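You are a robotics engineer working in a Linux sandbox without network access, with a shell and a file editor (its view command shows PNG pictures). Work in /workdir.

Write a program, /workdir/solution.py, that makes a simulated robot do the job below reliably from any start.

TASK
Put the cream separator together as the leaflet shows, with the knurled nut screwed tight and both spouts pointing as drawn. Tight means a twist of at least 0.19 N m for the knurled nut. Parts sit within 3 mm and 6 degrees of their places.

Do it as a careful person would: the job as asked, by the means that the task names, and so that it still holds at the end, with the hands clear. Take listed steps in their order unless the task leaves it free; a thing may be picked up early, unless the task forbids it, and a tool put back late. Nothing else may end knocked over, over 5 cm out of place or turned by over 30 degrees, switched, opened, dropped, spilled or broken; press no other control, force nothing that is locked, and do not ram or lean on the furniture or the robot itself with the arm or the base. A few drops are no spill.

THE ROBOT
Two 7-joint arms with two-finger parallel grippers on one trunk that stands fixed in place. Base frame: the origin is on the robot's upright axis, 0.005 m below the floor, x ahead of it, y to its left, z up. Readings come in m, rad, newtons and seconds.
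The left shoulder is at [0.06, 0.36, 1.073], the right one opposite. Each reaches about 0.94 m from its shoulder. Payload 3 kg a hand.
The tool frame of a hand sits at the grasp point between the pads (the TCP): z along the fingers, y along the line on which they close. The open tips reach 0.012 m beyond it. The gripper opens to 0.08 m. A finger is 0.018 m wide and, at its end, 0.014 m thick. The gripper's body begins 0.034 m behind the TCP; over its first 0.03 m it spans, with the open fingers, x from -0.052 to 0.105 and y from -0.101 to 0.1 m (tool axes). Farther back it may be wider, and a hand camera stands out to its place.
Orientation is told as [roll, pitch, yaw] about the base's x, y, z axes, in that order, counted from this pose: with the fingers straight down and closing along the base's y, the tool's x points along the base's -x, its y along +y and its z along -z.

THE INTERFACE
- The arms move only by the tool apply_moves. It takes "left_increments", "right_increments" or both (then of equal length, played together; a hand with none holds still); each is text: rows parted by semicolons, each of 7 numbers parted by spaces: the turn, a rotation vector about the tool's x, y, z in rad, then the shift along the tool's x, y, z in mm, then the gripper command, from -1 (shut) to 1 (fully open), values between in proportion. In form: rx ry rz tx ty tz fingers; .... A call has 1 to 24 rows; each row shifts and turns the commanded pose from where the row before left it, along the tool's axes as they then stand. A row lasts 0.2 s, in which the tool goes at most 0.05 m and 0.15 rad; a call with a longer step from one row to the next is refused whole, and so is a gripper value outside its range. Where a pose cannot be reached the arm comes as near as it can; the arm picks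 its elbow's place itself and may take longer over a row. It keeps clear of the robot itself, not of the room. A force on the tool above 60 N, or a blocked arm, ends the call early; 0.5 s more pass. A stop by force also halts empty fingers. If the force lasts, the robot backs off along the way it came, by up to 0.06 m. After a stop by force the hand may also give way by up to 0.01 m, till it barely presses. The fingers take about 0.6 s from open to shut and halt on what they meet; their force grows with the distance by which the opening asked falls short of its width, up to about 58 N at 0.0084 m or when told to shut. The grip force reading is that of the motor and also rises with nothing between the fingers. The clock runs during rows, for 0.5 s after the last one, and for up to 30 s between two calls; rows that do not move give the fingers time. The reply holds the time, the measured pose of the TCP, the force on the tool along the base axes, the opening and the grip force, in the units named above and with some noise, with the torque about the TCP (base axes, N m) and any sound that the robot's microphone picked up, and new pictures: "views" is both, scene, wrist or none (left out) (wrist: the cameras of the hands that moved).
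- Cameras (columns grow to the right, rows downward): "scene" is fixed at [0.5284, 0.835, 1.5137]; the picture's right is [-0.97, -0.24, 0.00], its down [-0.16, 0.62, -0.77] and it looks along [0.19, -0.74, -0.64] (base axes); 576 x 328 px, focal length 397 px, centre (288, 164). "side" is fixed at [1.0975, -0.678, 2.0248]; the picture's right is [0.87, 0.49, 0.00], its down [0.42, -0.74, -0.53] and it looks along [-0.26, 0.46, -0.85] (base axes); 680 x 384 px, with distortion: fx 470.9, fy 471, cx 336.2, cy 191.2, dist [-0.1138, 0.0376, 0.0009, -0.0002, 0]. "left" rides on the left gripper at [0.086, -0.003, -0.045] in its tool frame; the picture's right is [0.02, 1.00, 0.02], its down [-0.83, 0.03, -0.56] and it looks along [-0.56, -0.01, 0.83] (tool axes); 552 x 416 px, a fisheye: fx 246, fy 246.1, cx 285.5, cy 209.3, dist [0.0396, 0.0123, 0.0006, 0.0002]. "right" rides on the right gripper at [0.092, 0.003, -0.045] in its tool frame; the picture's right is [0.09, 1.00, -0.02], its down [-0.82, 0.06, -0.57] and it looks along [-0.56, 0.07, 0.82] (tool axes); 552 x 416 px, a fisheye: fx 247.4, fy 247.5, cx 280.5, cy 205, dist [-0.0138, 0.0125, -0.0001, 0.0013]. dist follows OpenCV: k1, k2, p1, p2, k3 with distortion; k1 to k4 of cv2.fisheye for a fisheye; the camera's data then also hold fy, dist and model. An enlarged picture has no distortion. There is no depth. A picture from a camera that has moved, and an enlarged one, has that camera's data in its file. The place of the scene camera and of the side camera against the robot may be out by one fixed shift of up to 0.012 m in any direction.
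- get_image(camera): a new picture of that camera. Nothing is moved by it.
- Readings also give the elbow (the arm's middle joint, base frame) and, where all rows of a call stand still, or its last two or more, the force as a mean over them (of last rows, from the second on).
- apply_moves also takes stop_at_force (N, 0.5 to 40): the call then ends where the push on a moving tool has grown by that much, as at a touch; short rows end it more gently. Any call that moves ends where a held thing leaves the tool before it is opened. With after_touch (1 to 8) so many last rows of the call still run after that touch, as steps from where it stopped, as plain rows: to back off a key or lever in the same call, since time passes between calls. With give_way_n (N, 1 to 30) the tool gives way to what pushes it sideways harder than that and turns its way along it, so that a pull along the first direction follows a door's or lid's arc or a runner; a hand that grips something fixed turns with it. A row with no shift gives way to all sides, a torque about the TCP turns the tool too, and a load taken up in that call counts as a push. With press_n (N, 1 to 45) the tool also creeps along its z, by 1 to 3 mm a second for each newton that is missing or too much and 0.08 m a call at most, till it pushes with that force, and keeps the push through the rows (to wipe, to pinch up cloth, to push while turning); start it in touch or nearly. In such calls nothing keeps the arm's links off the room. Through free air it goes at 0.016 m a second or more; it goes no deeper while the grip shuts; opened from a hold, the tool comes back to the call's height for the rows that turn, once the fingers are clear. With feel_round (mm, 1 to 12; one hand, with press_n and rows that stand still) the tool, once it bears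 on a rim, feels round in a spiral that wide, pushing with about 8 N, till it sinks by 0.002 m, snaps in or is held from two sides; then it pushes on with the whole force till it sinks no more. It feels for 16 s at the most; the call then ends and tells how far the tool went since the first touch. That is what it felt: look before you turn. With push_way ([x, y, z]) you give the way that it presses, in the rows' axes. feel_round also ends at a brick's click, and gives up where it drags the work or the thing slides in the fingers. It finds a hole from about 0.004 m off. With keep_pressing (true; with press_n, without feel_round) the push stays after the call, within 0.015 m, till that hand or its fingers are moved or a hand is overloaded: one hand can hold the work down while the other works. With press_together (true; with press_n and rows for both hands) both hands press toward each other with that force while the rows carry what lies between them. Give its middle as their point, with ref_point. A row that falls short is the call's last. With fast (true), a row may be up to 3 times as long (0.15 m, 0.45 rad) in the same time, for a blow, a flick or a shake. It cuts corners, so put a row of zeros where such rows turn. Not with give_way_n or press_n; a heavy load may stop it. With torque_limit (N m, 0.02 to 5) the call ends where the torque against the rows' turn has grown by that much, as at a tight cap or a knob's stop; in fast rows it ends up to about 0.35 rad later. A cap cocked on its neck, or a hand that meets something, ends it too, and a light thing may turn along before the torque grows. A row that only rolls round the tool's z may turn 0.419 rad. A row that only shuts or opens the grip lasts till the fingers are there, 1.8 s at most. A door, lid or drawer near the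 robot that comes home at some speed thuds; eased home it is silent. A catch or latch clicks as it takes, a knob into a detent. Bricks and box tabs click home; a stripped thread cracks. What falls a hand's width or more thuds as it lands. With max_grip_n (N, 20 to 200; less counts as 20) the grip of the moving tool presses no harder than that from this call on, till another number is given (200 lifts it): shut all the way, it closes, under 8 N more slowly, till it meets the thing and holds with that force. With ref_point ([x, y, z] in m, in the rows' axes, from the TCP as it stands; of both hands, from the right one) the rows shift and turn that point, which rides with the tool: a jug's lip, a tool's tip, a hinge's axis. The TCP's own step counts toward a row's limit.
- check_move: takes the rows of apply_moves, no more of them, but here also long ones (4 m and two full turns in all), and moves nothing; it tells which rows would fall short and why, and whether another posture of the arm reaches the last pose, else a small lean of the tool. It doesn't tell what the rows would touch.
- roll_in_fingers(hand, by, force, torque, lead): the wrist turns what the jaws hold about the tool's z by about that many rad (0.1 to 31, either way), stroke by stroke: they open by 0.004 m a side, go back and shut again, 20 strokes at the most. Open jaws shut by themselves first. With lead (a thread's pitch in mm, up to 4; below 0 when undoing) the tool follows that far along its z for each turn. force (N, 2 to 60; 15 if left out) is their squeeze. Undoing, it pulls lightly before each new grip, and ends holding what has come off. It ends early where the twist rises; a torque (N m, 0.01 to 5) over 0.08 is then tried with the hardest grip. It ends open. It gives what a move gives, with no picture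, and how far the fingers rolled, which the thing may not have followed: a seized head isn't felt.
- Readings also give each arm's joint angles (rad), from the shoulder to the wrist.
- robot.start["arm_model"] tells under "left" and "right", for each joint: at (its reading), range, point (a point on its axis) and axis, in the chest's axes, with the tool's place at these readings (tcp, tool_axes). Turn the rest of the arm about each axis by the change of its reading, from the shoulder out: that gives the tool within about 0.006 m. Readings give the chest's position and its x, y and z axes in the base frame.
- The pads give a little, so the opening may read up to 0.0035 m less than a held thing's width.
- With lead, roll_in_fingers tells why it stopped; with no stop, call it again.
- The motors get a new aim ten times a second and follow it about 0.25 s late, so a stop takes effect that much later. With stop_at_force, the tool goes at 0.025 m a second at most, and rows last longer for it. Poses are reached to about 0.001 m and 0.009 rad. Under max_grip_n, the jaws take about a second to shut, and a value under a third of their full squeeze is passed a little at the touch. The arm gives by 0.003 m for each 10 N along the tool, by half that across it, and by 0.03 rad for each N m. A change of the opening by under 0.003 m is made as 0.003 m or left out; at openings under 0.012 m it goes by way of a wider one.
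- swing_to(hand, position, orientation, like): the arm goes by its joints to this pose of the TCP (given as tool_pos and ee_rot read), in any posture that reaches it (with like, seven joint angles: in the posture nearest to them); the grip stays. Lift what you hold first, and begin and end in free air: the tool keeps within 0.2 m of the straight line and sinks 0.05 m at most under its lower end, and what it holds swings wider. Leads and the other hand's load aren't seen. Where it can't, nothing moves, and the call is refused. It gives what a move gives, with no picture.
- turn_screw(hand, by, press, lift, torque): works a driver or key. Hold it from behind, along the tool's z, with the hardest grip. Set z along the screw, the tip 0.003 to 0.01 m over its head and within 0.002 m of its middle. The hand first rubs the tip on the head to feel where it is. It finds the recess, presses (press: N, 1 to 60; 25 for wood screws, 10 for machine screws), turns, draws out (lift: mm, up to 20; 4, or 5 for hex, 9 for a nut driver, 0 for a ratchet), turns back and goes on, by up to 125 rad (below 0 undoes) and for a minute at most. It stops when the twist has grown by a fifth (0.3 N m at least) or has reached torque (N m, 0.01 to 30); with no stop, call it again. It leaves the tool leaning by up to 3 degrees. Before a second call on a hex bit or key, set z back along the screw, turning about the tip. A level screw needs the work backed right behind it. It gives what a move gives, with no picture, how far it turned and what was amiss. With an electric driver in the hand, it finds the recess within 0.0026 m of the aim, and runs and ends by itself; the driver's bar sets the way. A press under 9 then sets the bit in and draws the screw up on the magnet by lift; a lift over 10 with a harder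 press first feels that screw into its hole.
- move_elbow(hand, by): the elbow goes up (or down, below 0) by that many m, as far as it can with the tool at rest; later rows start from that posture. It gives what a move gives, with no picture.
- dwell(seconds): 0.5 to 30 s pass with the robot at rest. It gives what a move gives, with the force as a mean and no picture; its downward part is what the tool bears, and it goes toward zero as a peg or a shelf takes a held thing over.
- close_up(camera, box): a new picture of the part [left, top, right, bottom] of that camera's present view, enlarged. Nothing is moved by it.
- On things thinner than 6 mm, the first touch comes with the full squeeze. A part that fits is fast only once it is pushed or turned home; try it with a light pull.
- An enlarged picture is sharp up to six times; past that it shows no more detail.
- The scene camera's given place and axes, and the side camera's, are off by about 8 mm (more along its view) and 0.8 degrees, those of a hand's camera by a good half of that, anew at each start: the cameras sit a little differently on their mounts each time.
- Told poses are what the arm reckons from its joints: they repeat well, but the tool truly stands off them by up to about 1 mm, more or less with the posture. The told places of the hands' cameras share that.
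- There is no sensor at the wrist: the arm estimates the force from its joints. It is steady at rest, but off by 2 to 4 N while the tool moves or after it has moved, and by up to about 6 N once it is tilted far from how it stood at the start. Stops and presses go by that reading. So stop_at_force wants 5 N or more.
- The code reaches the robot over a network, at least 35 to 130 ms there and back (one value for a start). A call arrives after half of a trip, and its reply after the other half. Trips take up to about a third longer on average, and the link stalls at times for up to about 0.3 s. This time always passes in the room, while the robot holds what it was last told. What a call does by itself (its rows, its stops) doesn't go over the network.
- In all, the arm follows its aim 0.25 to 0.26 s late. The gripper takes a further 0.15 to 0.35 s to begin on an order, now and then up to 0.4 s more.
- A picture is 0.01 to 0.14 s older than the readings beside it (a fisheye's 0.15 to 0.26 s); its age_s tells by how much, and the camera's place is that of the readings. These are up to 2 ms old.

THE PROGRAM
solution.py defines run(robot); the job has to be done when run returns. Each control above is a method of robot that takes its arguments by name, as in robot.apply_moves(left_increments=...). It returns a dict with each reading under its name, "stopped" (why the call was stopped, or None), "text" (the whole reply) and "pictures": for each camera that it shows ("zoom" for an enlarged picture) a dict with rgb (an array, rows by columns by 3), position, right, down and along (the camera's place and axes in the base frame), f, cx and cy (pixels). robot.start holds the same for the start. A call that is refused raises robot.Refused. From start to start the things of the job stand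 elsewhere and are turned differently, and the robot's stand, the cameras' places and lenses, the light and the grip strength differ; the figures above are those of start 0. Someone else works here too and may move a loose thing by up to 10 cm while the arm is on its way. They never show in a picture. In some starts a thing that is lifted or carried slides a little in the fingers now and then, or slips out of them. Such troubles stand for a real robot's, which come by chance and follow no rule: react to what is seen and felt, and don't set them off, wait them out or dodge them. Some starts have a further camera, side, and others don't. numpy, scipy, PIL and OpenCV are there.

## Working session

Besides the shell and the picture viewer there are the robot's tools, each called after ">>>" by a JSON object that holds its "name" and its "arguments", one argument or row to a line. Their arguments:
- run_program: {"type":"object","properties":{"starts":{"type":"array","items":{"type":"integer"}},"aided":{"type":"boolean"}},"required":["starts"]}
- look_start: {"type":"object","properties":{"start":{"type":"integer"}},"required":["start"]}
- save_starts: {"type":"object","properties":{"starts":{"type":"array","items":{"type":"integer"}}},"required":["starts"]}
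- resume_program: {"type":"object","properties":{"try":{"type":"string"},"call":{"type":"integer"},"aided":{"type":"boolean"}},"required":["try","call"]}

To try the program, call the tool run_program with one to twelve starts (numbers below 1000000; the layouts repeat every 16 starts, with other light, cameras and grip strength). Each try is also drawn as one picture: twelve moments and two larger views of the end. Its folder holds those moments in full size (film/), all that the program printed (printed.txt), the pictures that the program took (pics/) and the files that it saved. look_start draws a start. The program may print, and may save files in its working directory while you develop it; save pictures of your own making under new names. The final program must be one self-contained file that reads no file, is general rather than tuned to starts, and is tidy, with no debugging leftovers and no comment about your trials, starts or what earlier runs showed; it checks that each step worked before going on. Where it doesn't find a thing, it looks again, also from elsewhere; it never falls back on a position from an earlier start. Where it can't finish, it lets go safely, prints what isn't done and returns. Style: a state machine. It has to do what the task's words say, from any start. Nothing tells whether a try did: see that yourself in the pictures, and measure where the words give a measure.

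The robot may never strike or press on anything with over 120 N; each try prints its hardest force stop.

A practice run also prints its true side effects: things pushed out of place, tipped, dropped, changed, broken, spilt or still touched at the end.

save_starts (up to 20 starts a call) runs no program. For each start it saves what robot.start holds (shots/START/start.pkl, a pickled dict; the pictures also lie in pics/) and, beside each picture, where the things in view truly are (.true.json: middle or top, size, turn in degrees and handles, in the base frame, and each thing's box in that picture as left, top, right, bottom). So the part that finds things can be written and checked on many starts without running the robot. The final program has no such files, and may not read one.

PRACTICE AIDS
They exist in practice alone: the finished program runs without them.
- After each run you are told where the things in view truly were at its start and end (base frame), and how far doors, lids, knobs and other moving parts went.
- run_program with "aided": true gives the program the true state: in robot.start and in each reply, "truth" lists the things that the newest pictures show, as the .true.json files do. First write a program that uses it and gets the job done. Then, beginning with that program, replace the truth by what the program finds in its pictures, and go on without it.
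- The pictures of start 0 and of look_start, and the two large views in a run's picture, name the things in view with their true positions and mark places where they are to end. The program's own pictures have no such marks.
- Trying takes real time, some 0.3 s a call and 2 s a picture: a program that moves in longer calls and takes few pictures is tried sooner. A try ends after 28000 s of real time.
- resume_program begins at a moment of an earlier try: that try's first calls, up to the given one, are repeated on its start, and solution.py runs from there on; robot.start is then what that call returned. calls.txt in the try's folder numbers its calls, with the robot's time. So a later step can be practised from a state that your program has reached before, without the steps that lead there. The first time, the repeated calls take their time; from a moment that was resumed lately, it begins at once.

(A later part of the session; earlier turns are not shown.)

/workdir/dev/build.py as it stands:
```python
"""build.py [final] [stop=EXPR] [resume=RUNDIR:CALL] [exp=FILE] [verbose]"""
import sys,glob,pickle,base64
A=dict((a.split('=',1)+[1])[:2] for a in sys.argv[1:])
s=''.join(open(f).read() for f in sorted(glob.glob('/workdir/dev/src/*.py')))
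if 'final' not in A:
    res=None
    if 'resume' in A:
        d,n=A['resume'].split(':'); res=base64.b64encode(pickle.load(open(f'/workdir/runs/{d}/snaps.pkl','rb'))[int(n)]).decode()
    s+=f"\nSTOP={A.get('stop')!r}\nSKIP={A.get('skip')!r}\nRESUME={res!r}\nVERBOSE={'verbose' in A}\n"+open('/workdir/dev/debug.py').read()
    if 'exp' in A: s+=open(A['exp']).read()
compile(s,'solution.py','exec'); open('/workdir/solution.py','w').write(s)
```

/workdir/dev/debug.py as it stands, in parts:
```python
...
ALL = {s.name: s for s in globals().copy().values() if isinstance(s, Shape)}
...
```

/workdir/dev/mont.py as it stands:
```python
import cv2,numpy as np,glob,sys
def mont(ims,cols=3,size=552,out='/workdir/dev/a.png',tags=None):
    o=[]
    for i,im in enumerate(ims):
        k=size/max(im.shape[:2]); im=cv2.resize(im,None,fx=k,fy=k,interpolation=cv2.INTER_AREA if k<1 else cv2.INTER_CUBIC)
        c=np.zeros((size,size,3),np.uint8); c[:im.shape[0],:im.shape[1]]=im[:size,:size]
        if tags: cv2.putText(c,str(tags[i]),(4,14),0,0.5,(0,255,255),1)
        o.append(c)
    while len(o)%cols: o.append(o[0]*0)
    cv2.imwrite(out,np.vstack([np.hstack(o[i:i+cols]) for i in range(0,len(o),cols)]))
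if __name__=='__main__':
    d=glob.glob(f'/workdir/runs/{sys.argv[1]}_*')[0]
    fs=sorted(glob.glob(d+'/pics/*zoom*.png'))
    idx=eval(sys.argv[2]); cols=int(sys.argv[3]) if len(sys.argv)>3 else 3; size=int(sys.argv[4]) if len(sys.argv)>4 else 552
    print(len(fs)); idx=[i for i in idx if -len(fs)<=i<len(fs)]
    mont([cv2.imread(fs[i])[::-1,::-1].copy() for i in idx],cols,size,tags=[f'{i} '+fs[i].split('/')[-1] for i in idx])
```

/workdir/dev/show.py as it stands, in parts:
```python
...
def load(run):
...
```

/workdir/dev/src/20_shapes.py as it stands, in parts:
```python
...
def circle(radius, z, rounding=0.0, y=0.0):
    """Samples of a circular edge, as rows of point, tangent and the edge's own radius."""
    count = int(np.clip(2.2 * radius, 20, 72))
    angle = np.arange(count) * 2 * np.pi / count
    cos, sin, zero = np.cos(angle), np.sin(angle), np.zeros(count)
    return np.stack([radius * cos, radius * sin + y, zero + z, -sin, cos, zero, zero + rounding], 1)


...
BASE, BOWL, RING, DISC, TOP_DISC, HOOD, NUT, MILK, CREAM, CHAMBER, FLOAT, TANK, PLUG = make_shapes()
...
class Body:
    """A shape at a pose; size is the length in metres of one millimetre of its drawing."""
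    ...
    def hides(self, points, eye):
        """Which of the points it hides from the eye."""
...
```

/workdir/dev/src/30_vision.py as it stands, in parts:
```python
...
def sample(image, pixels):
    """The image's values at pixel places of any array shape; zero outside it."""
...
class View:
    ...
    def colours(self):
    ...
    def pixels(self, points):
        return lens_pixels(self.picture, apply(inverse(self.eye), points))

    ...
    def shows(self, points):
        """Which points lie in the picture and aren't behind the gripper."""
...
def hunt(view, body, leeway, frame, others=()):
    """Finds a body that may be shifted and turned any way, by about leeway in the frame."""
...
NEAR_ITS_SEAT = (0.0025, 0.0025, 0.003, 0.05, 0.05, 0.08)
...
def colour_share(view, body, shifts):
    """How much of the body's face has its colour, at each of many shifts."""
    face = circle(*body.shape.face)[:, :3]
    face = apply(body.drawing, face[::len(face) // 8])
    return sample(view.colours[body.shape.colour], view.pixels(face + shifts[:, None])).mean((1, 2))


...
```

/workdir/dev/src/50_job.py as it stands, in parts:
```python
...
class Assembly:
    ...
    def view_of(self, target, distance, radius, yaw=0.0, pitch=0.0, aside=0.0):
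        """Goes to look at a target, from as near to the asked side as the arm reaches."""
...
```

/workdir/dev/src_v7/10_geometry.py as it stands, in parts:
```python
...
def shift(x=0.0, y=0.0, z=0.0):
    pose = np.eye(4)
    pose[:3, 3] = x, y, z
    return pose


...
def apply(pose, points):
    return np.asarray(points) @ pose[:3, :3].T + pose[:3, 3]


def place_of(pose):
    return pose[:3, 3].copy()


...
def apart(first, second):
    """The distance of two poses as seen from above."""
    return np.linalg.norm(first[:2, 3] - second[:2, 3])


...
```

```bash
cd /workdir/dev; cat src/10_geometry.py src/20_shapes.py
```

```text
"""Puts the cream separator together as its leaflet shows.

The parts are found by matching their outlines to the edges in the hand cameras' pictures. A state
machine (class Assembly) takes them one by one: find, grip, carry, line up, seat, let go, check.
Lengths are in metres and poses are 4x4 matrices; only the drawings of the parts are in millimetres.
"""
import time
from contextlib import suppress
from dataclasses import dataclass, field
from functools import cached_property
from itertools import chain, product

import cv2
import numpy as np
from scipy.spatial import Delaunay, KDTree
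from scipy.spatial.transform import Rotation

MM = 0.001
UP = np.array([0.0, 0.0, 1.0])


# ---------------------------------------------------------------------------------------------
# Poses
# ---------------------------------------------------------------------------------------------

def shift(x=0.0, y=0.0, z=0.0):
    pose = np.eye(4)
    pose[:3, 3] = x, y, z
    return pose


def turn(x=0.0, y=0.0, z=0.0):
    pose = np.eye(4)
    pose[:3, :3] = cv2.Rodrigues(np.array([x, y, z], float))[0]
    return pose


FINGERS_DOWN = np.diag([-1.0, 1.0, -1.0, 1.0])
inverse = np.linalg.inv


def apply(pose, points):
    return np.asarray(points) @ pose[:3, :3].T + pose[:3, 3]


def place_of(pose):
    return pose[:3, 3].copy()


def turn_of(pose):
    return Rotation.from_matrix(pose[:3, :3]).as_rotvec()


def heading_of(pose):
    return np.arctan2(pose[1, 0], pose[0, 0])


def tilt_of(pose):
    return np.arccos(np.clip(pose[2, 2], -1, 1))


def standing(place, heading=0.0):
    return shift(*place) @ turn(z=heading)


def nudged(pose, by, about=None):
    """The pose shifted by by[:3] and turned by by[3:] about a point, all in the base's axes."""
    about = place_of(pose) if about is None else about
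    return shift(*(about + by[:3])) @ turn(*by[3:]) @ shift(*-about) @ pose


def moved_in(frame, pose, by):
    """The pose shifted by by[:3] and turned by by[3:], along and about the axes of a frame."""
    return frame @ shift(*by[:3]) @ turn(*by[3:]) @ inverse(frame) @ pose


def between(first, second, share):
    step = np.r_[place_of(second) - place_of(first), turn_of(second @ inverse(first))]
    return nudged(first, share * step)


def apart(first, second):
    """The distance of two poses as seen from above."""
    return np.linalg.norm(first[:2, 3] - second[:2, 3])


def wrapped(angle, period=2 * np.pi):
    return (angle + period / 2) % period - period / 2


def unit(vectors):
    return vectors / (np.linalg.norm(vectors, axis=-1, keepdims=True) + 1e-12)


def steps(span, step):
    """Values from -span to span."""
    count = int(round(span / step))
    return np.arange(-count, count + 1) * step


def grid(xs, ys, zs=(0.0,)):
    return np.stack(np.meshgrid(xs, ys, zs, indexing="ij"), -1).reshape(-1, 3)


# ---------------------------------------------------------------------------------------------
# Drawings of the parts (millimetres, z up from the foot, at nominal size)
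# ---------------------------------------------------------------------------------------------

def circle(radius, z, rounding=0.0, y=0.0):
    """Samples of a circular edge, as rows of point, tangent and the edge's own radius."""
    count = int(np.clip(2.2 * radius, 20, 72))
    angle = np.arange(count) * 2 * np.pi / count
    cos, sin, zero = np.cos(angle), np.sin(angle), np.zeros(count)
    return np.stack([radius * cos, radius * sin + y, zero + z, -sin, cos, zero, zero + rounding], 1)


def line(start, end, rounding=0.0):
    """Samples of a straight edge; with a rounding, of the two sides of a rod."""
    start, end = np.array(start, float), np.array(end, float)
    count = int(np.clip(np.linalg.norm(end - start) / 2, 4, 16))
    points = start + (np.arange(count)[:, None] + 0.5) / count * (end - start)
    return np.hstack([points, np.tile([*unit(end - start), rounding], (count, 1))])


def rounded_box(low, high, rounding):
    corners = grid(*zip(np.add(low, rounding), np.subtract(high, rounding)))
    return [line(a, b, rounding) for a, b in product(corners, corners)
            if (a != b).sum() == 1 and (b >= a).all()]


def channel(top):
    """The edges of a spout's open channel, which runs along x."""
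    walls = [line((60, y, top), (123, y, top - 6.8), 1.2) for y in (-9.7, 9.7)]
    return walls + [line((60, y, top - 13), (123, y, top - 19.8)) for y in (-10.9, 10.9)]


def lip(shoulder):
    """The stepped rim that the next part fits over: its profile and its edges."""
    profile = [(57.5, 0), (53.8, 0), (53.8, 3.6), (52.1, 6), (49.2, 6)]
    profile = [(r, shoulder + z) for r, z in profile]
    return profile, [circle(*profile[i]) for i in (0, 3, 4)]


@dataclass(eq=False)
class Hold:
    """Where the fingers take a part."""
    z: float                        # the fingertips' place along its axis
    width: float
    radius: float = 0.0             # above 0: too wide for the jaws, taken by its wall
    angle: float = 0.0              # from where the hand comes: 0 is from the part's top


def lying(z, width):
    return Hold(z, width, 0.0, np.pi / 2)


def upturned(z, width, radius=0.0):
    return Hold(z, width, radius, np.pi)


@dataclass(eq=False)
class Shape:
    name: str
    colour: str
    profile: list                   # the turned body's section, as (radius, z)
    edges: list                     # what shows as an edge in a picture
    face: tuple                     # a circle (radius, z) on which the colour shows from above
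    holds: list = field(default_factory=list)   # the first is the one that it is put on by
    boxes: list = field(default_factory=list)   # what stands out of the turned body
    period: float = 0.0             # above 0: its heading matters, and repeats after this angle
    lean: float = 0.75              # how far the hand may lean when it holds the part

    @property
    def hold(self):
        return self.holds[0]

    @cached_property
    def samples(self):
        return np.vstack(self.edges)

    @cached_property
    def underside(self):
        """The circular edges that don't show while it stands."""
        known = KDTree(np.c_[np.hypot(*self.samples[:, :2].T), self.samples[:, 2]])
        return [circle(r, z) for r, z in self.profile
                if r and z < 15 and known.query((r, z))[0] > 1]

    def contour(self, eye):
        """The lines along which the turned body's surface bends out of an eye's sight."""
        lines = []
        for (r1, z1), (r2, z2) in zip(self.profile, self.profile[1:]):
            if r1 and abs(z2 - z1) > 8:
                cos = (r1 + (r2 - r1) * (eye[2] - z1) / (z2 - z1)) / np.hypot(eye[0], eye[1])
                for side in (-1, 1) if abs(cos) < 1 else ():
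                    way = turn(z=np.arctan2(eye[1], eye[0]) + side * np.arccos(cos))
                    lines.append(line(*apply(way, [(r1, 0, z1), (r2, 0, z2)])))
        return lines

    @cached_property
    def hull(self):
        """Points that span it."""
        points = [circle(r, z)[::3, :3] for r, z in self.profile]
        points += [grid(np.linspace(low[0], high[0], 5), (low[1], high[1]), (low[2] - 4, high[2]))
                   for low, high in self.boxes]
        return np.vstack(points)

    @cached_property
    def radius(self):
        return max(r for r, _ in self.profile)

    @cached_property
    def height(self):
        return max([z for _, z in self.profile] + [high[2] for _, high in self.boxes])

    @cached_property
    def extent(self):
        """The radius of a ball round its middle that holds all its edges."""
        return np.linalg.norm(self.samples[:, :3] - UP * self.height / 2, axis=1).max()

    @cached_property
    def section(self):
        """The profile as a mask of ten cells a millimetre, made slightly thinner."""
        mask = np.zeros((int(10 * self.height) + 20, int(10 * self.radius) + 10), np.uint8)
        cv2.fillPoly(mask, [np.round(10 * np.add(self.profile, (0, 1))).astype(np.int32)], 1)
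        return cv2.erode(mask, np.ones((7, 7), np.uint8)) > 0

    def contains(self, points):
        rows, columns = self.section.shape
        row = np.clip(10 * points[..., 2] + 10.5, 0, rows - 1).astype(int)
        column = np.clip(10 * np.hypot(points[..., 0], points[..., 1]) + 0.5, 0, columns - 1)
        inside = self.section[row, column.astype(int)]
        for low, high in self.boxes:
            core = np.clip(points, np.add(low, 3), np.subtract(high, 3))
            inside |= np.linalg.norm(points - core, axis=-1) < 2.8
        return inside


def make_shapes():
    base_lip, base_rim = lip(66)
    milk_lip, milk_rim = lip(46)
    cream_lip, cream_rim = lip(30)
    chamber_lip, chamber_rim = lip(40)
    handle = (-20, -5.9, 66.1), (20, 5.9, 82)
    skirt = upturned(7, 3, 56)
    return [
        Shape("base", "red",
              [(0, 0), (70, 0), (70, 8), (63, 14), *base_lip, (49, 66), (12, 66), (12, 70.5),
               (5, 72), (5, 84), (3, 88), (0, 88)],
              [*base_rim, circle(49, 66), circle(12, 70.5), circle(70, 8), circle(70, 0)], (30, 66)),
        Shape("bowl bottom", "grey",
              [(0, 0), (33, 0), (33, 17.4), (29.9, 17.4), (29.9, 8.4), (24, 8.4), (14, 21), (10, 21),
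               (10, 72.4), (8.8, 74), (5.8, 74), (5.8, 30), (0, 30)],
              [circle(5.8, 74), circle(8.8, 74), circle(33, 17.4), circle(29.9, 17.4),
               circle(24, 8.4), line((0, 0, 26), (0, 0, 70), 10)],
              (19, 14), [Hold(37, 20), lying(29, 20), upturned(12, 66)]),
        Shape("rubber ring", "red", [(25, 0), (29.4, 0), (29.4, 3.6), (25, 3.6)],
              [circle(25, 3.6), circle(29.4, 3.6), circle(25, 0), circle(29.4, 0)],
              (27.2, 3.6), [Hold(-1.5, 4.4, 26.6)]),
        Shape("cone disc", "grey",
              [(22.3, 0), (24, 0), (24, 3), (14, 16), (10.4, 16), (10.4, 12.3), (14, 12.3)],
              [circle(14, 16), circle(10.4, 16), circle(24, 3), circle(24, 0)],
              (12.2, 16), [Hold(-3, 48), upturned(7, 48)]),
        Shape("top disc", "red",
              [(22.3, 0), (24, 0), (24, 3), (14, 16), (14, 29), (10.4, 29), (10.4, 12.3), (14, 12.3)],
              [circle(14, 29), circle(10.4, 29), circle(24, 3), circle(24, 0), circle(14, 16)],
              (12.2, 29), [Hold(17.5, 28), lying(1.5, 48), upturned(7, 48)]),
        Shape("bowl hood", "grey",
              [(26, 0), (29, 0), (29, 18), (18, 34), (18, 50), (10.3, 50), (10.3, 46), (15, 46),
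               (15, 33), (26, 17)],
              [circle(18, 50), circle(10.3, 50), circle(29, 18), circle(18, 34)],
              (14, 50), [Hold(35.5, 36), lying(9, 58), upturned(12, 58)]),
        Shape("knurled nut", "yellow", [(10.2, 0), (16.8, 0), (16.8, 12), (10.2, 12)],
              [circle(10.2, 12), circle(16.8, 12), circle(16.8, 0)],
              (13.5, 12), [Hold(2, 33.6), lying(1, 33.6)]),
        Shape("milk spout", "blue",
              [(54.8, 0), (57.5, 0), *milk_lip, (49.2, 44), (54, 44), (54, 14), (38, 33), (35, 31),
               (54.8, 8)],
              [*milk_rim, circle(38, 33), circle(35, 31), circle(57.5, 0), *channel(35)],
              (53, 50), [Hold(41.5, 8.5, 53.2), skirt], [((57, -11, 16), (125, 11, 26))], 2 * np.pi),
        Shape("cream spout", "yellow",
              [(54.8, 0), (57.5, 0), *cream_lip, (49.2, 28), (54, 28), (54, 11), (20.5, 20.9),
               (20.5, 17.9), (54.8, 8)],
              [*cream_rim, circle(20.5, 20.9), circle(57.5, 0), *channel(28)],
              (53, 34), [Hold(21, 8.5, 53.2), skirt], [((57, -11, 9), (125, 11, 19))], 2 * np.pi),
        Shape("float chamber", "grey",
              [(54.8, 0), (57.5, 0), *chamber_lip, (49.4, 38), (30.9, 24), (30.9, 13), (3.8, 13),
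               (3.8, 9.3), (54.8, 9.7)],
              [*chamber_rim, circle(49.4, 38), circle(30.9, 24), circle(3.8, 13)],
              (40, 31), [Hold(41, 4.8, 51.4), skirt]),
        Shape("float", "grey",
              [(0, 0), (26, 0), (26, 10.5), (24.5, 12), (7, 16), (7, 29), (6, 30), (0, 30)],
              [circle(25.85, 11.3), circle(6.95, 29.3), circle(25.9, 2.4), circle(6.9, 16)],
              (17, 13.5), [Hold(17.5, 14), upturned(9, 52)], lean=0.45),
        Shape("milk tank", "grey",
              [(54.8, 0), (57.5, 0), (57.5, 12), (85, 48), (85, 78), (82, 78), (81.6, 49.2),
               (53.5, 12.3), (12, 12.3), (12, 29.5), (7.8, 29.5), (6.4, 26), (6.4, 8), (54.8, 8)],
              [circle(83.5, 77.2, 2), circle(81.4, 49.2), circle(53.5, 12.3), circle(12, 29.5),
               circle(7.8, 29.5), circle(85, 48)], (68, 30), [Hold(56, 3.5, 83.5), skirt]),
        Shape("tap plug", "red",
              [(0, 0), (4.5, 0), (5.8, 2), (5.8, 26), (9.4, 26), (9.4, 30), (4.8, 31), (4.8, 68),
               (0, 68)],
              [*rounded_box(*handle, 3), line((0, 0, 32), (0, 0, 65), 4.8), circle(9.4, 30),
               circle(9.4, 26.2), line((0, 0, 4), (0, 0, 24), 5.8), circle(5.85, 2.2)],
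              (3, 82), [Hold(64, 12), lying(42, 9.6)], [handle], np.pi, 0.375),
    ]


BASE, BOWL, RING, DISC, TOP_DISC, HOOD, NUT, MILK, CREAM, CHAMBER, FLOAT, TANK, PLUG = make_shapes()
BOLTS = Shape("bolt heads", "grey", BASE.profile, [circle(4.6, 7, y=y) for y in (-77, 77)], (30, 66),
              period=np.pi)
PLAN = Shape("leaflet's view from above", "red", [(0, 0), (86.5, 0), (0, 0.1)],
             [circle(86.5, 0), circle(81.5, 0),
              *(line((x, 0, 0), (x, y, 0)) for x in (-6.7, 6.7) for y in (-20, 20))],
             (3, 0), period=np.pi)


@dataclass(eq=False)
class Body:
    """A shape at a pose; size is the length in metres of one millimetre of its drawing."""
    shape: Shape
    pose: np.ndarray
    size: float
    match: float = 0.0              # how well the pictures bore it out, up to about 1

    @property
    def drawing(self):
        """Takes points of the drawing to the base frame."""
        return self.pose @ np.diag([self.size] * 3 + [1.0])

    @property
    def middle(self):
        return apply(self.drawing, UP * self.shape.height / 2)

    @property
    def radius(self):
        return self.shape.radius * self.size

    @property
    def extent(self):
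        return self.shape.extent * self.size

    @property
    def hull(self):
        """Points that span it, in its own frame."""
        return self.shape.hull * self.size

    @property
    def bottom(self):
        return apply(self.pose, self.hull)[:, 2].min()

    @property
    def top(self):
        return apply(self.pose, self.hull)[:, 2].max()

    def at(self, pose, match=0.0):
        return Body(self.shape, pose, self.size, match)

    def centred(self, place):
        return self.at(shift(*place - self.middle) @ self.pose)

    def hides(self, points, eye):
        """Which of the points it hides from the eye."""
        to_drawing = inverse(self.drawing)
        points, eye = apply(to_drawing, points), apply(to_drawing, eye)
        rays = unit(eye - points)
        reach = np.hypot(self.shape.extent, self.shape.height / 2)
        nearest = ((UP * self.shape.height / 2 - points) * rays).sum(1)
        along = np.maximum(nearest[:, None] + steps(reach, 0.8), 0.0)
        return self.shape.contains(points[:, None] + along[..., None] * rays[:, None]).any(1)


def finger_edges():
    """The edges of the wide open fingers that the hand's camera sees, in the tool frame."""
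    ends = [((8.33, 49.47, -4.5), (8.33, 49.47, 8)), ((8.33, 54.36, -4.5), (8.33, 54.36, 7)),
            ((8.93, 56.2, -7), (10, 64.4, -21)), ((10, 66.47, -24), (10, 66.47, -32)),
            ((-8.33, 41, -5.66), (-8.33, 47, -5.66)), ((7.32, 41, 10.8), (7.32, 53, 10.8)),
            ((-8.93, 48.47, -7), (-10, 55.9, -20))]
    return [line(*np.multiply(pair, (1, side, 1))) for pair in ends for side in (-1, 1)]


FINGERS = Shape("fingers", "grey", [(0, 0), (70, 0), (0, 0.1)], finger_edges(), (0, 0))
TIP = 0.0123                        # the fingertips stand this far beyond the TCP


def finger_boxes(opening):
    """The fingers and the gripper's body, as (low corner, high corner) in the tool frame."""
    boxes = [((-0.022, -0.103, -0.105), (0.022, 0.103, -0.034))]
    for side in (-1, 1):
        for inner, outer, back, front in ((0, 0.0145, -0.006, TIP), (0.009, 0.021, -0.016, -0.005),
                                          (0.011, 0.028, -0.036, -0.015)):
            near, far = sorted(side * (opening / 2 + y) for y in (inner, outer))
            half = 0.009 if inner == 0 else 0.011
            boxes.append(((-half, near, back), (half, far, front)))
    return boxes
```

```bash
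cd /workdir/dev; cat snap.py show.py sub.py; cat lib0.py | head -40
```

```text
"""from snap import * ; job,state=snap(run,call)"""
import io,types
from show import *
np.set_printoptions(suppress=True,precision=1,linewidth=200)
class FakeRobot:
    class Refused(Exception): pass
def snap(run,n):
    S=pickle.load(open(f'/workdir/runs/{run}/snaps.pkl','rb')); import show
    class U(pickle.Unpickler):
        def persistent_load(s,k): return ALL.get(k[1],NUT) if k[0]=='shape' else STEPS[k[1]] if k[0]=='step' else FakeRobot if k[0]=='spy' else np.zeros(k[1],np.uint8) if k[0]=='arr' else getattr(show,k[1])
    job,name,_=U(io.BytesIO(S[n])).load(); return job,name
def desc(b): return '%s %s h%.0f t%.0f m%.2f' % (b.shape.name, b.middle * 1e3, np.degrees(heading_of(b.pose)), np.degrees(tilt_of(b.pose)), b.match)
"""show.py RUN "call numbers" cols size [raw] : pictures of those looks with the last fit drawn"""
import sys,glob,pickle,cv2,numpy as np,json,os
from mont import mont
G={}
exec(''.join(open(f).read() for f in sorted(glob.glob('/workdir/dev/src/*.py'))).replace('@dataclass','@dataclass'),sys.modules['__main__'].__dict__ if __name__=='__main__' else globals())
ALL={s.name:s for s in list(globals().values()) if isinstance(s,Shape)}
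def load(run):
    d=sorted(glob.glob(f'/workdir/runs/{run.rstrip("/")}*'))[0]; V=pickle.load(open(d+'/views.pkl','rb'))
    fs=sorted(glob.glob(d+'/pics/*.json'),key=lambda f:int(os.path.basename(f).split('_')[0])); J=[json.load(open(f)) for f in fs]; k=0
    for r in V:
        p=r['picture']
        for i in range(k,len(fs)):
            j=J[i]
            if np.allclose(j['position'],p['position'],atol=2e-5) and abs(j['f']-p['f'])<0.01 and abs(j['cx']-p['cx'])<0.01: r['file']=fs[i][:-4]+'png'; k=i+1; break
    return V
def view_of(r):
    return View(dict(r['picture'],rgb=cv2.imread(r['file'])[...,::-1].copy()),r['tool'],r['mount'],r['opening'])
def draw(v,bodies,others=()):
    im=v.picture['rgb'][...,::-1].copy()
    for b in bodies:
        for p in v.pixels(outline(v,b,others)[0]): cv2.circle(im,tuple(int(x*16) for x in p),16,(0,255,0),-1,cv2.LINE_AA,4)
    return im[::-1,::-1].copy()
if __name__=='__main__':
    V=load(sys.argv[1]); ns=eval(sys.argv[2]); ims=[];tags=[]
    for r in V:
        if r['n'] in ns and 'file' in r:
            v=view_of(r); bs=[];ot=[]
            if r['fits'] and 'raw' not in sys.argv:
                f=r['fits'][-1]; bs=[Body(ALL[f[0]],f[1],f[2])]; ot=[Body(ALL[n],p,f[2]) for n,p in f[4]]
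            ims.append(draw(v,bs,ot)); tags.append('%d %s'%(r['n'],r['state']))
    mont(ims,int(sys.argv[3]),int(sys.argv[4]),tags=tags)
def sub(f,a,b,n=1):
    import glob
    f=glob.glob('/workdir/dev/src/%s*'%f)[0] if f[0].isdigit() else f
    s=open(f).read(); assert s.count(a)>=1,('missing',a); assert n==0 or s.count(a)==n,('count',s.count(a),a); open(f,'w').write(s.replace(a,b))
import numpy as np, cv2, pickle, time
from scipy.spatial.transform import Rotation as Rot
R0=np.diag([-1.,1.,-1.])
def rz(a): return Rot.from_rotvec([0,0,a]).as_matrix()
def ry(a): return Rot.from_rotvec([0,a,0]).as_matrix()
def rx(a): return Rot.from_rotvec([a,0,0]).as_matrix()
def down(yaw,tilt=0.): return rz(yaw)@ry(tilt)@R0
def project(p,X):
    X=np.atleast_2d(X)-p['position']
    x,y,z=X@p['right'],X@p['down'],X@p['along']
    fy=p.get('fy',p['f'])
    if p.get('model')=='fisheye':
        r=np.hypot(x,y)+1e-12; t=np.arctan2(r,z); k=p['dist']
        d=t*(1+k[0]*t**2+k[1]*t**4+k[2]*t**6+k[3]*t**8)
        a,b=d*x/r,d*y/r
    else:
        a,b=x/z,y/z
        if p.get('model')=='radial':
            k=p['dist']; r2=a*a+b*b; g=1+k[0]*r2+k[1]*r2**2+k[4]*r2**3
            a,b=a*g+2*k[2]*a*b+k[3]*(r2+2*a*a), b*g+k[2]*(r2+2*b*b)+2*k[3]*a*b
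    return np.stack([p['cx']+p['f']*a,p['cy']+fy*b],-1)
class Rig:
    def __init__(s,robot):
        s.r=robot; s.st=dict(robot.start); s.grip={'left':1.,'right':1.}; s.truth={}
        s.cams={}; s.mount={}; s.saved=[]
        s.note(robot.start)
        for h in ('left','right'):
            if h not in s.cams: s.note(robot.get_image(camera=h))
    def note(s,r):
        s.st.update(r)
        if r.get('truth'):
            s.things=r['truth']['things'] if isinstance(r['truth'],dict) else r['truth']
            for t in s.things: s.truth[t['name']]=t
        for c,p in r.get('pictures',{}).items():
            s.cams[c]=p
            if c in('left','right') and c+'_tool_pos' in s.st and c not in s.mount:
                P,R=s.pose(c)
                s.mount[c]=dict(p,position=R.T@(p['position']-P),right=R.T@p['right'],down=R.T@p['down'],along=R.T@p['along'])
        return r
    def pose(s,h):
```

```bash
cd /workdir/dev; cat > t22.py <<'E'
from snap import *
import glob
for d in sorted(glob.glob('/workdir/runs/04[7]*')+glob.glob('/workdir/runs/05[124]*')):
    run=d.split('/')[-1]; V=load(run); out=[]
    for r in V:
        if r['state'] in('check','look_for') and r['part'] and r['part'][0] in('bowl bottom','rubber ring') and 'file' in r and r['fits']:
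            f=r['fits'][-1]; base=r['built'][0][1]
            if f[0] not in ('bowl bottom','rubber ring') or apart(f[1],base)>0.02: continue
            v=view_of(r); built=[Body(ALL[n],p,r['size']) for n,p in r['built']]
            if r['part'][0]=='bowl bottom':
                built.append(Body(BOWL,r['part'][1],r['size'])); s=Body(RING,r['part'][1]@shift(z=8.4*r['size']),r['size'])
                b=hunt(v,s,NEAR_ITS_SEAT,shift(*s.middle),built); tag='no'
            else:
                b=Body(RING,f[1],f[2],f[3]); t=[t for t in r['truth'] if t['name']=='rubber ring' and np.hypot(*(t['centre'][:2]-base[:2,3]))<0.02]; tag='YES' if t else 'no*'
            face=apply(b.drawing,circle(*RING.face)[:,:3]); vis=v.shows(face)
            for o in built: vis&=~o.hides(face,place_of(v.eye))
            sh=sample(v.colours['red'],v.pixels(face[vis])).mean()
            out.append('%s m%.2f c%.2f/%.2f'%(tag,b.match,colour_share(v,b,np.zeros((1,3)))[0],sh))
    print(run,' | '.join(out))
E
python3 t22.py
```

```text
047_start27 no m0.47 c0.00/0.00 | YES m0.47 c0.67/0.83 | YES m0.47 c0.85/1.00
047_start28 no m0.49 c0.00/0.00 | YES m0.53 c0.67/0.92 | YES m0.53 c0.56/0.95 | YES m0.53 c0.56/0.94
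047_start29 no m0.52 c0.00/0.00 | YES m0.65 c0.78/1.00
047_start30 no m0.57 c0.00/0.00
047_start31 no m0.55 c0.00/0.00 | no* m0.14 c0.00/0.00 | no* m0.14 c0.00/0.00 | no* m0.14 c0.00/0.00 | no* m0.18 c0.00/0.00 | no* m0.18 c0.00/0.00 | no* m0.18 c0.00/0.00
047_start32 no m0.51 c0.00/0.00 | no* m0.00 c0.56/nan | YES m0.56 c0.78/0.98 | YES m0.56 c0.89/0.99
047_start33 no m0.43 c0.00/0.00 | YES m0.49 c0.78/1.00 | YES m0.49 c0.67/0.94 | YES m0.49 c0.78/0.79
047_start34 no m0.46 c0.00/0.00 | YES m0.66 c0.67/0.84 | YES m0.66 c0.67/0.94
047_start35 no m0.47 c0.00/0.00 | YES m0.78 c0.62/0.96
047_start36 no m0.44 c0.00/nan | YES m0.79 c0.89/1.00
047_start37 no m0.31 c0.00/0.00 | YES m0.78 c0.76/0.93
047_start38 no m0.38 c0.00/0.00 | YES m0.74 c0.67/0.80
051_start29 no m0.43 c0.00/0.00 | YES m0.68 c0.78/1.00
052_start30 no m0.50 c0.00/0.00 | YES m0.39 c0.78/0.95 | YES m0.39 c0.56/0.76 | YES m0.39 c0.78/1.00 | YES m0.52 c0.64/0.79 | YES m0.52 c0.89/1.00 | YES m0.52 c0.78/0.98 | YES m0.60 c0.70/0.95 | YES m0.60 c0.89/0.99 | YES m0.60 c0.78/1.00 | YES m0.34 c0.78/0.98 | YES m0.34 c0.78/1.00 | YES m0.34 c0.78/1.00
052_start31 no m0.64 c0.00/0.00 | YES m0.52 c0.67/0.91 | YES m0.52 c0.56/0.86 | YES m0.52 c0.56/0.89
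052_start34 no m0.50 c0.00/0.00 | YES m0.58 c0.89/0.96 | YES m0.58 c0.67/0.92 | YES m0.58 c0.67/0.86
052_start38 no m0.58 c0.00/0.00 | YES m0.72 c0.78/0.81
052_start39 no m0.40 c0.00/0.00 | YES m0.54 c0.56/0.93 | YES m0.54 c0.56/0.94 | YES m0.54 c0.56/0.92
052_start40 no m0.71 c0.00/0.00 | YES m0.50 c0.67/0.79 | YES m0.50 c0.67/0.73 | YES m0.50 c0.67/0.81
052_start41 no m0.46 c0.00/nan | YES m0.81 c0.89/0.99
052_start42 no m0.50 c0.00/0.00 | YES m0.50 c0.78/0.92 | YES m0.50 c0.86/0.98
054_start43 
054_start44 no m0.49 c0.00/0.00 | no* m0.13 c0.00/0.00 | no* m0.13 c0.00/0.00 | no* m0.13 c0.00/0.00 | no* m0.18 c0.00/0.00 | no* m0.18 c0.00/0.00 | no* m0.18 c0.00/0.00 | no* m0.17 c0.00/0.00 | no* m0.17 c0.00/0.00 | no* m0.17 c0.00/0.00 | no* m0.16 c0.00/0.00 | no* m0.16 c0.00/0.00 | no* m0.16 c0.00/0.00 | no* m0.16 c0.00/0.00 | no* m0.16 c0.00/0.00 | no* m0.16 c0.00/0.00 | YES m0.81 c0.78/0.89
054_start45 no m0.35 c0.78/0.84 | no m0.29 c0.11/0.89 | no m0.15 c0.11/1.00 | no m0.48 c0.00/0.00 | no* m0.19 c0.00/0.00 | no* m0.19 c0.00/0.00 | no* m0.19 c0.00/0.00 | no* m0.20 c0.00/0.00 | no* m0.20 c0.00/0.00 | no* m0.20 c0.00/0.00 | no* m0.17 c0.00/0.00 | no* m0.17 c0.00/0.00 | no* m0.17 c0.00/0.00 | no* m0.17 c0.00/0.00 | no* m0.17 c0.00/0.00 | no* m0.17 c0.00/0.00 | no* m0.10 c0.00/0.00 | no* m0.10 c0.00/0.00 | no* m0.10 c0.00/0.00 | no* m0.16 c0.00/0.00 | no* m0.16 c0.00/0.00 | no* m0.16 c0.00/0.00
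054_start46 no m0.38 c0.00/0.00 | no m0.28 c0.11/1.00 | no m0.27 c0.00/nan
054_start47 no m0.26 c0.11/0.27 | no m0.33 c0.00/0.00 | no m0.31 c0.00/0.00
054_start48 no m0.49 c0.00/0.00 | no m0.00 c0.00/nan | no m0.00 c0.00/nan/workdir/dev/t22.py:17: RuntimeWarning: Mean of empty slice.
  sh=sample(v.colours['red'],v.pixels(face[vis])).mean()
numpy/_core/_methods.py:144: RuntimeWarning: invalid value encountered in divide
  ret = ret.dtype.type(ret / rcount)
```

```bash
cd /workdir/dev; rm -rf src_v8; cp -r src src_v8; python3 build.py; df -h /workdir | tail -1
```

```text
/dev/vda        252G  5.5G   76G   7% /
```

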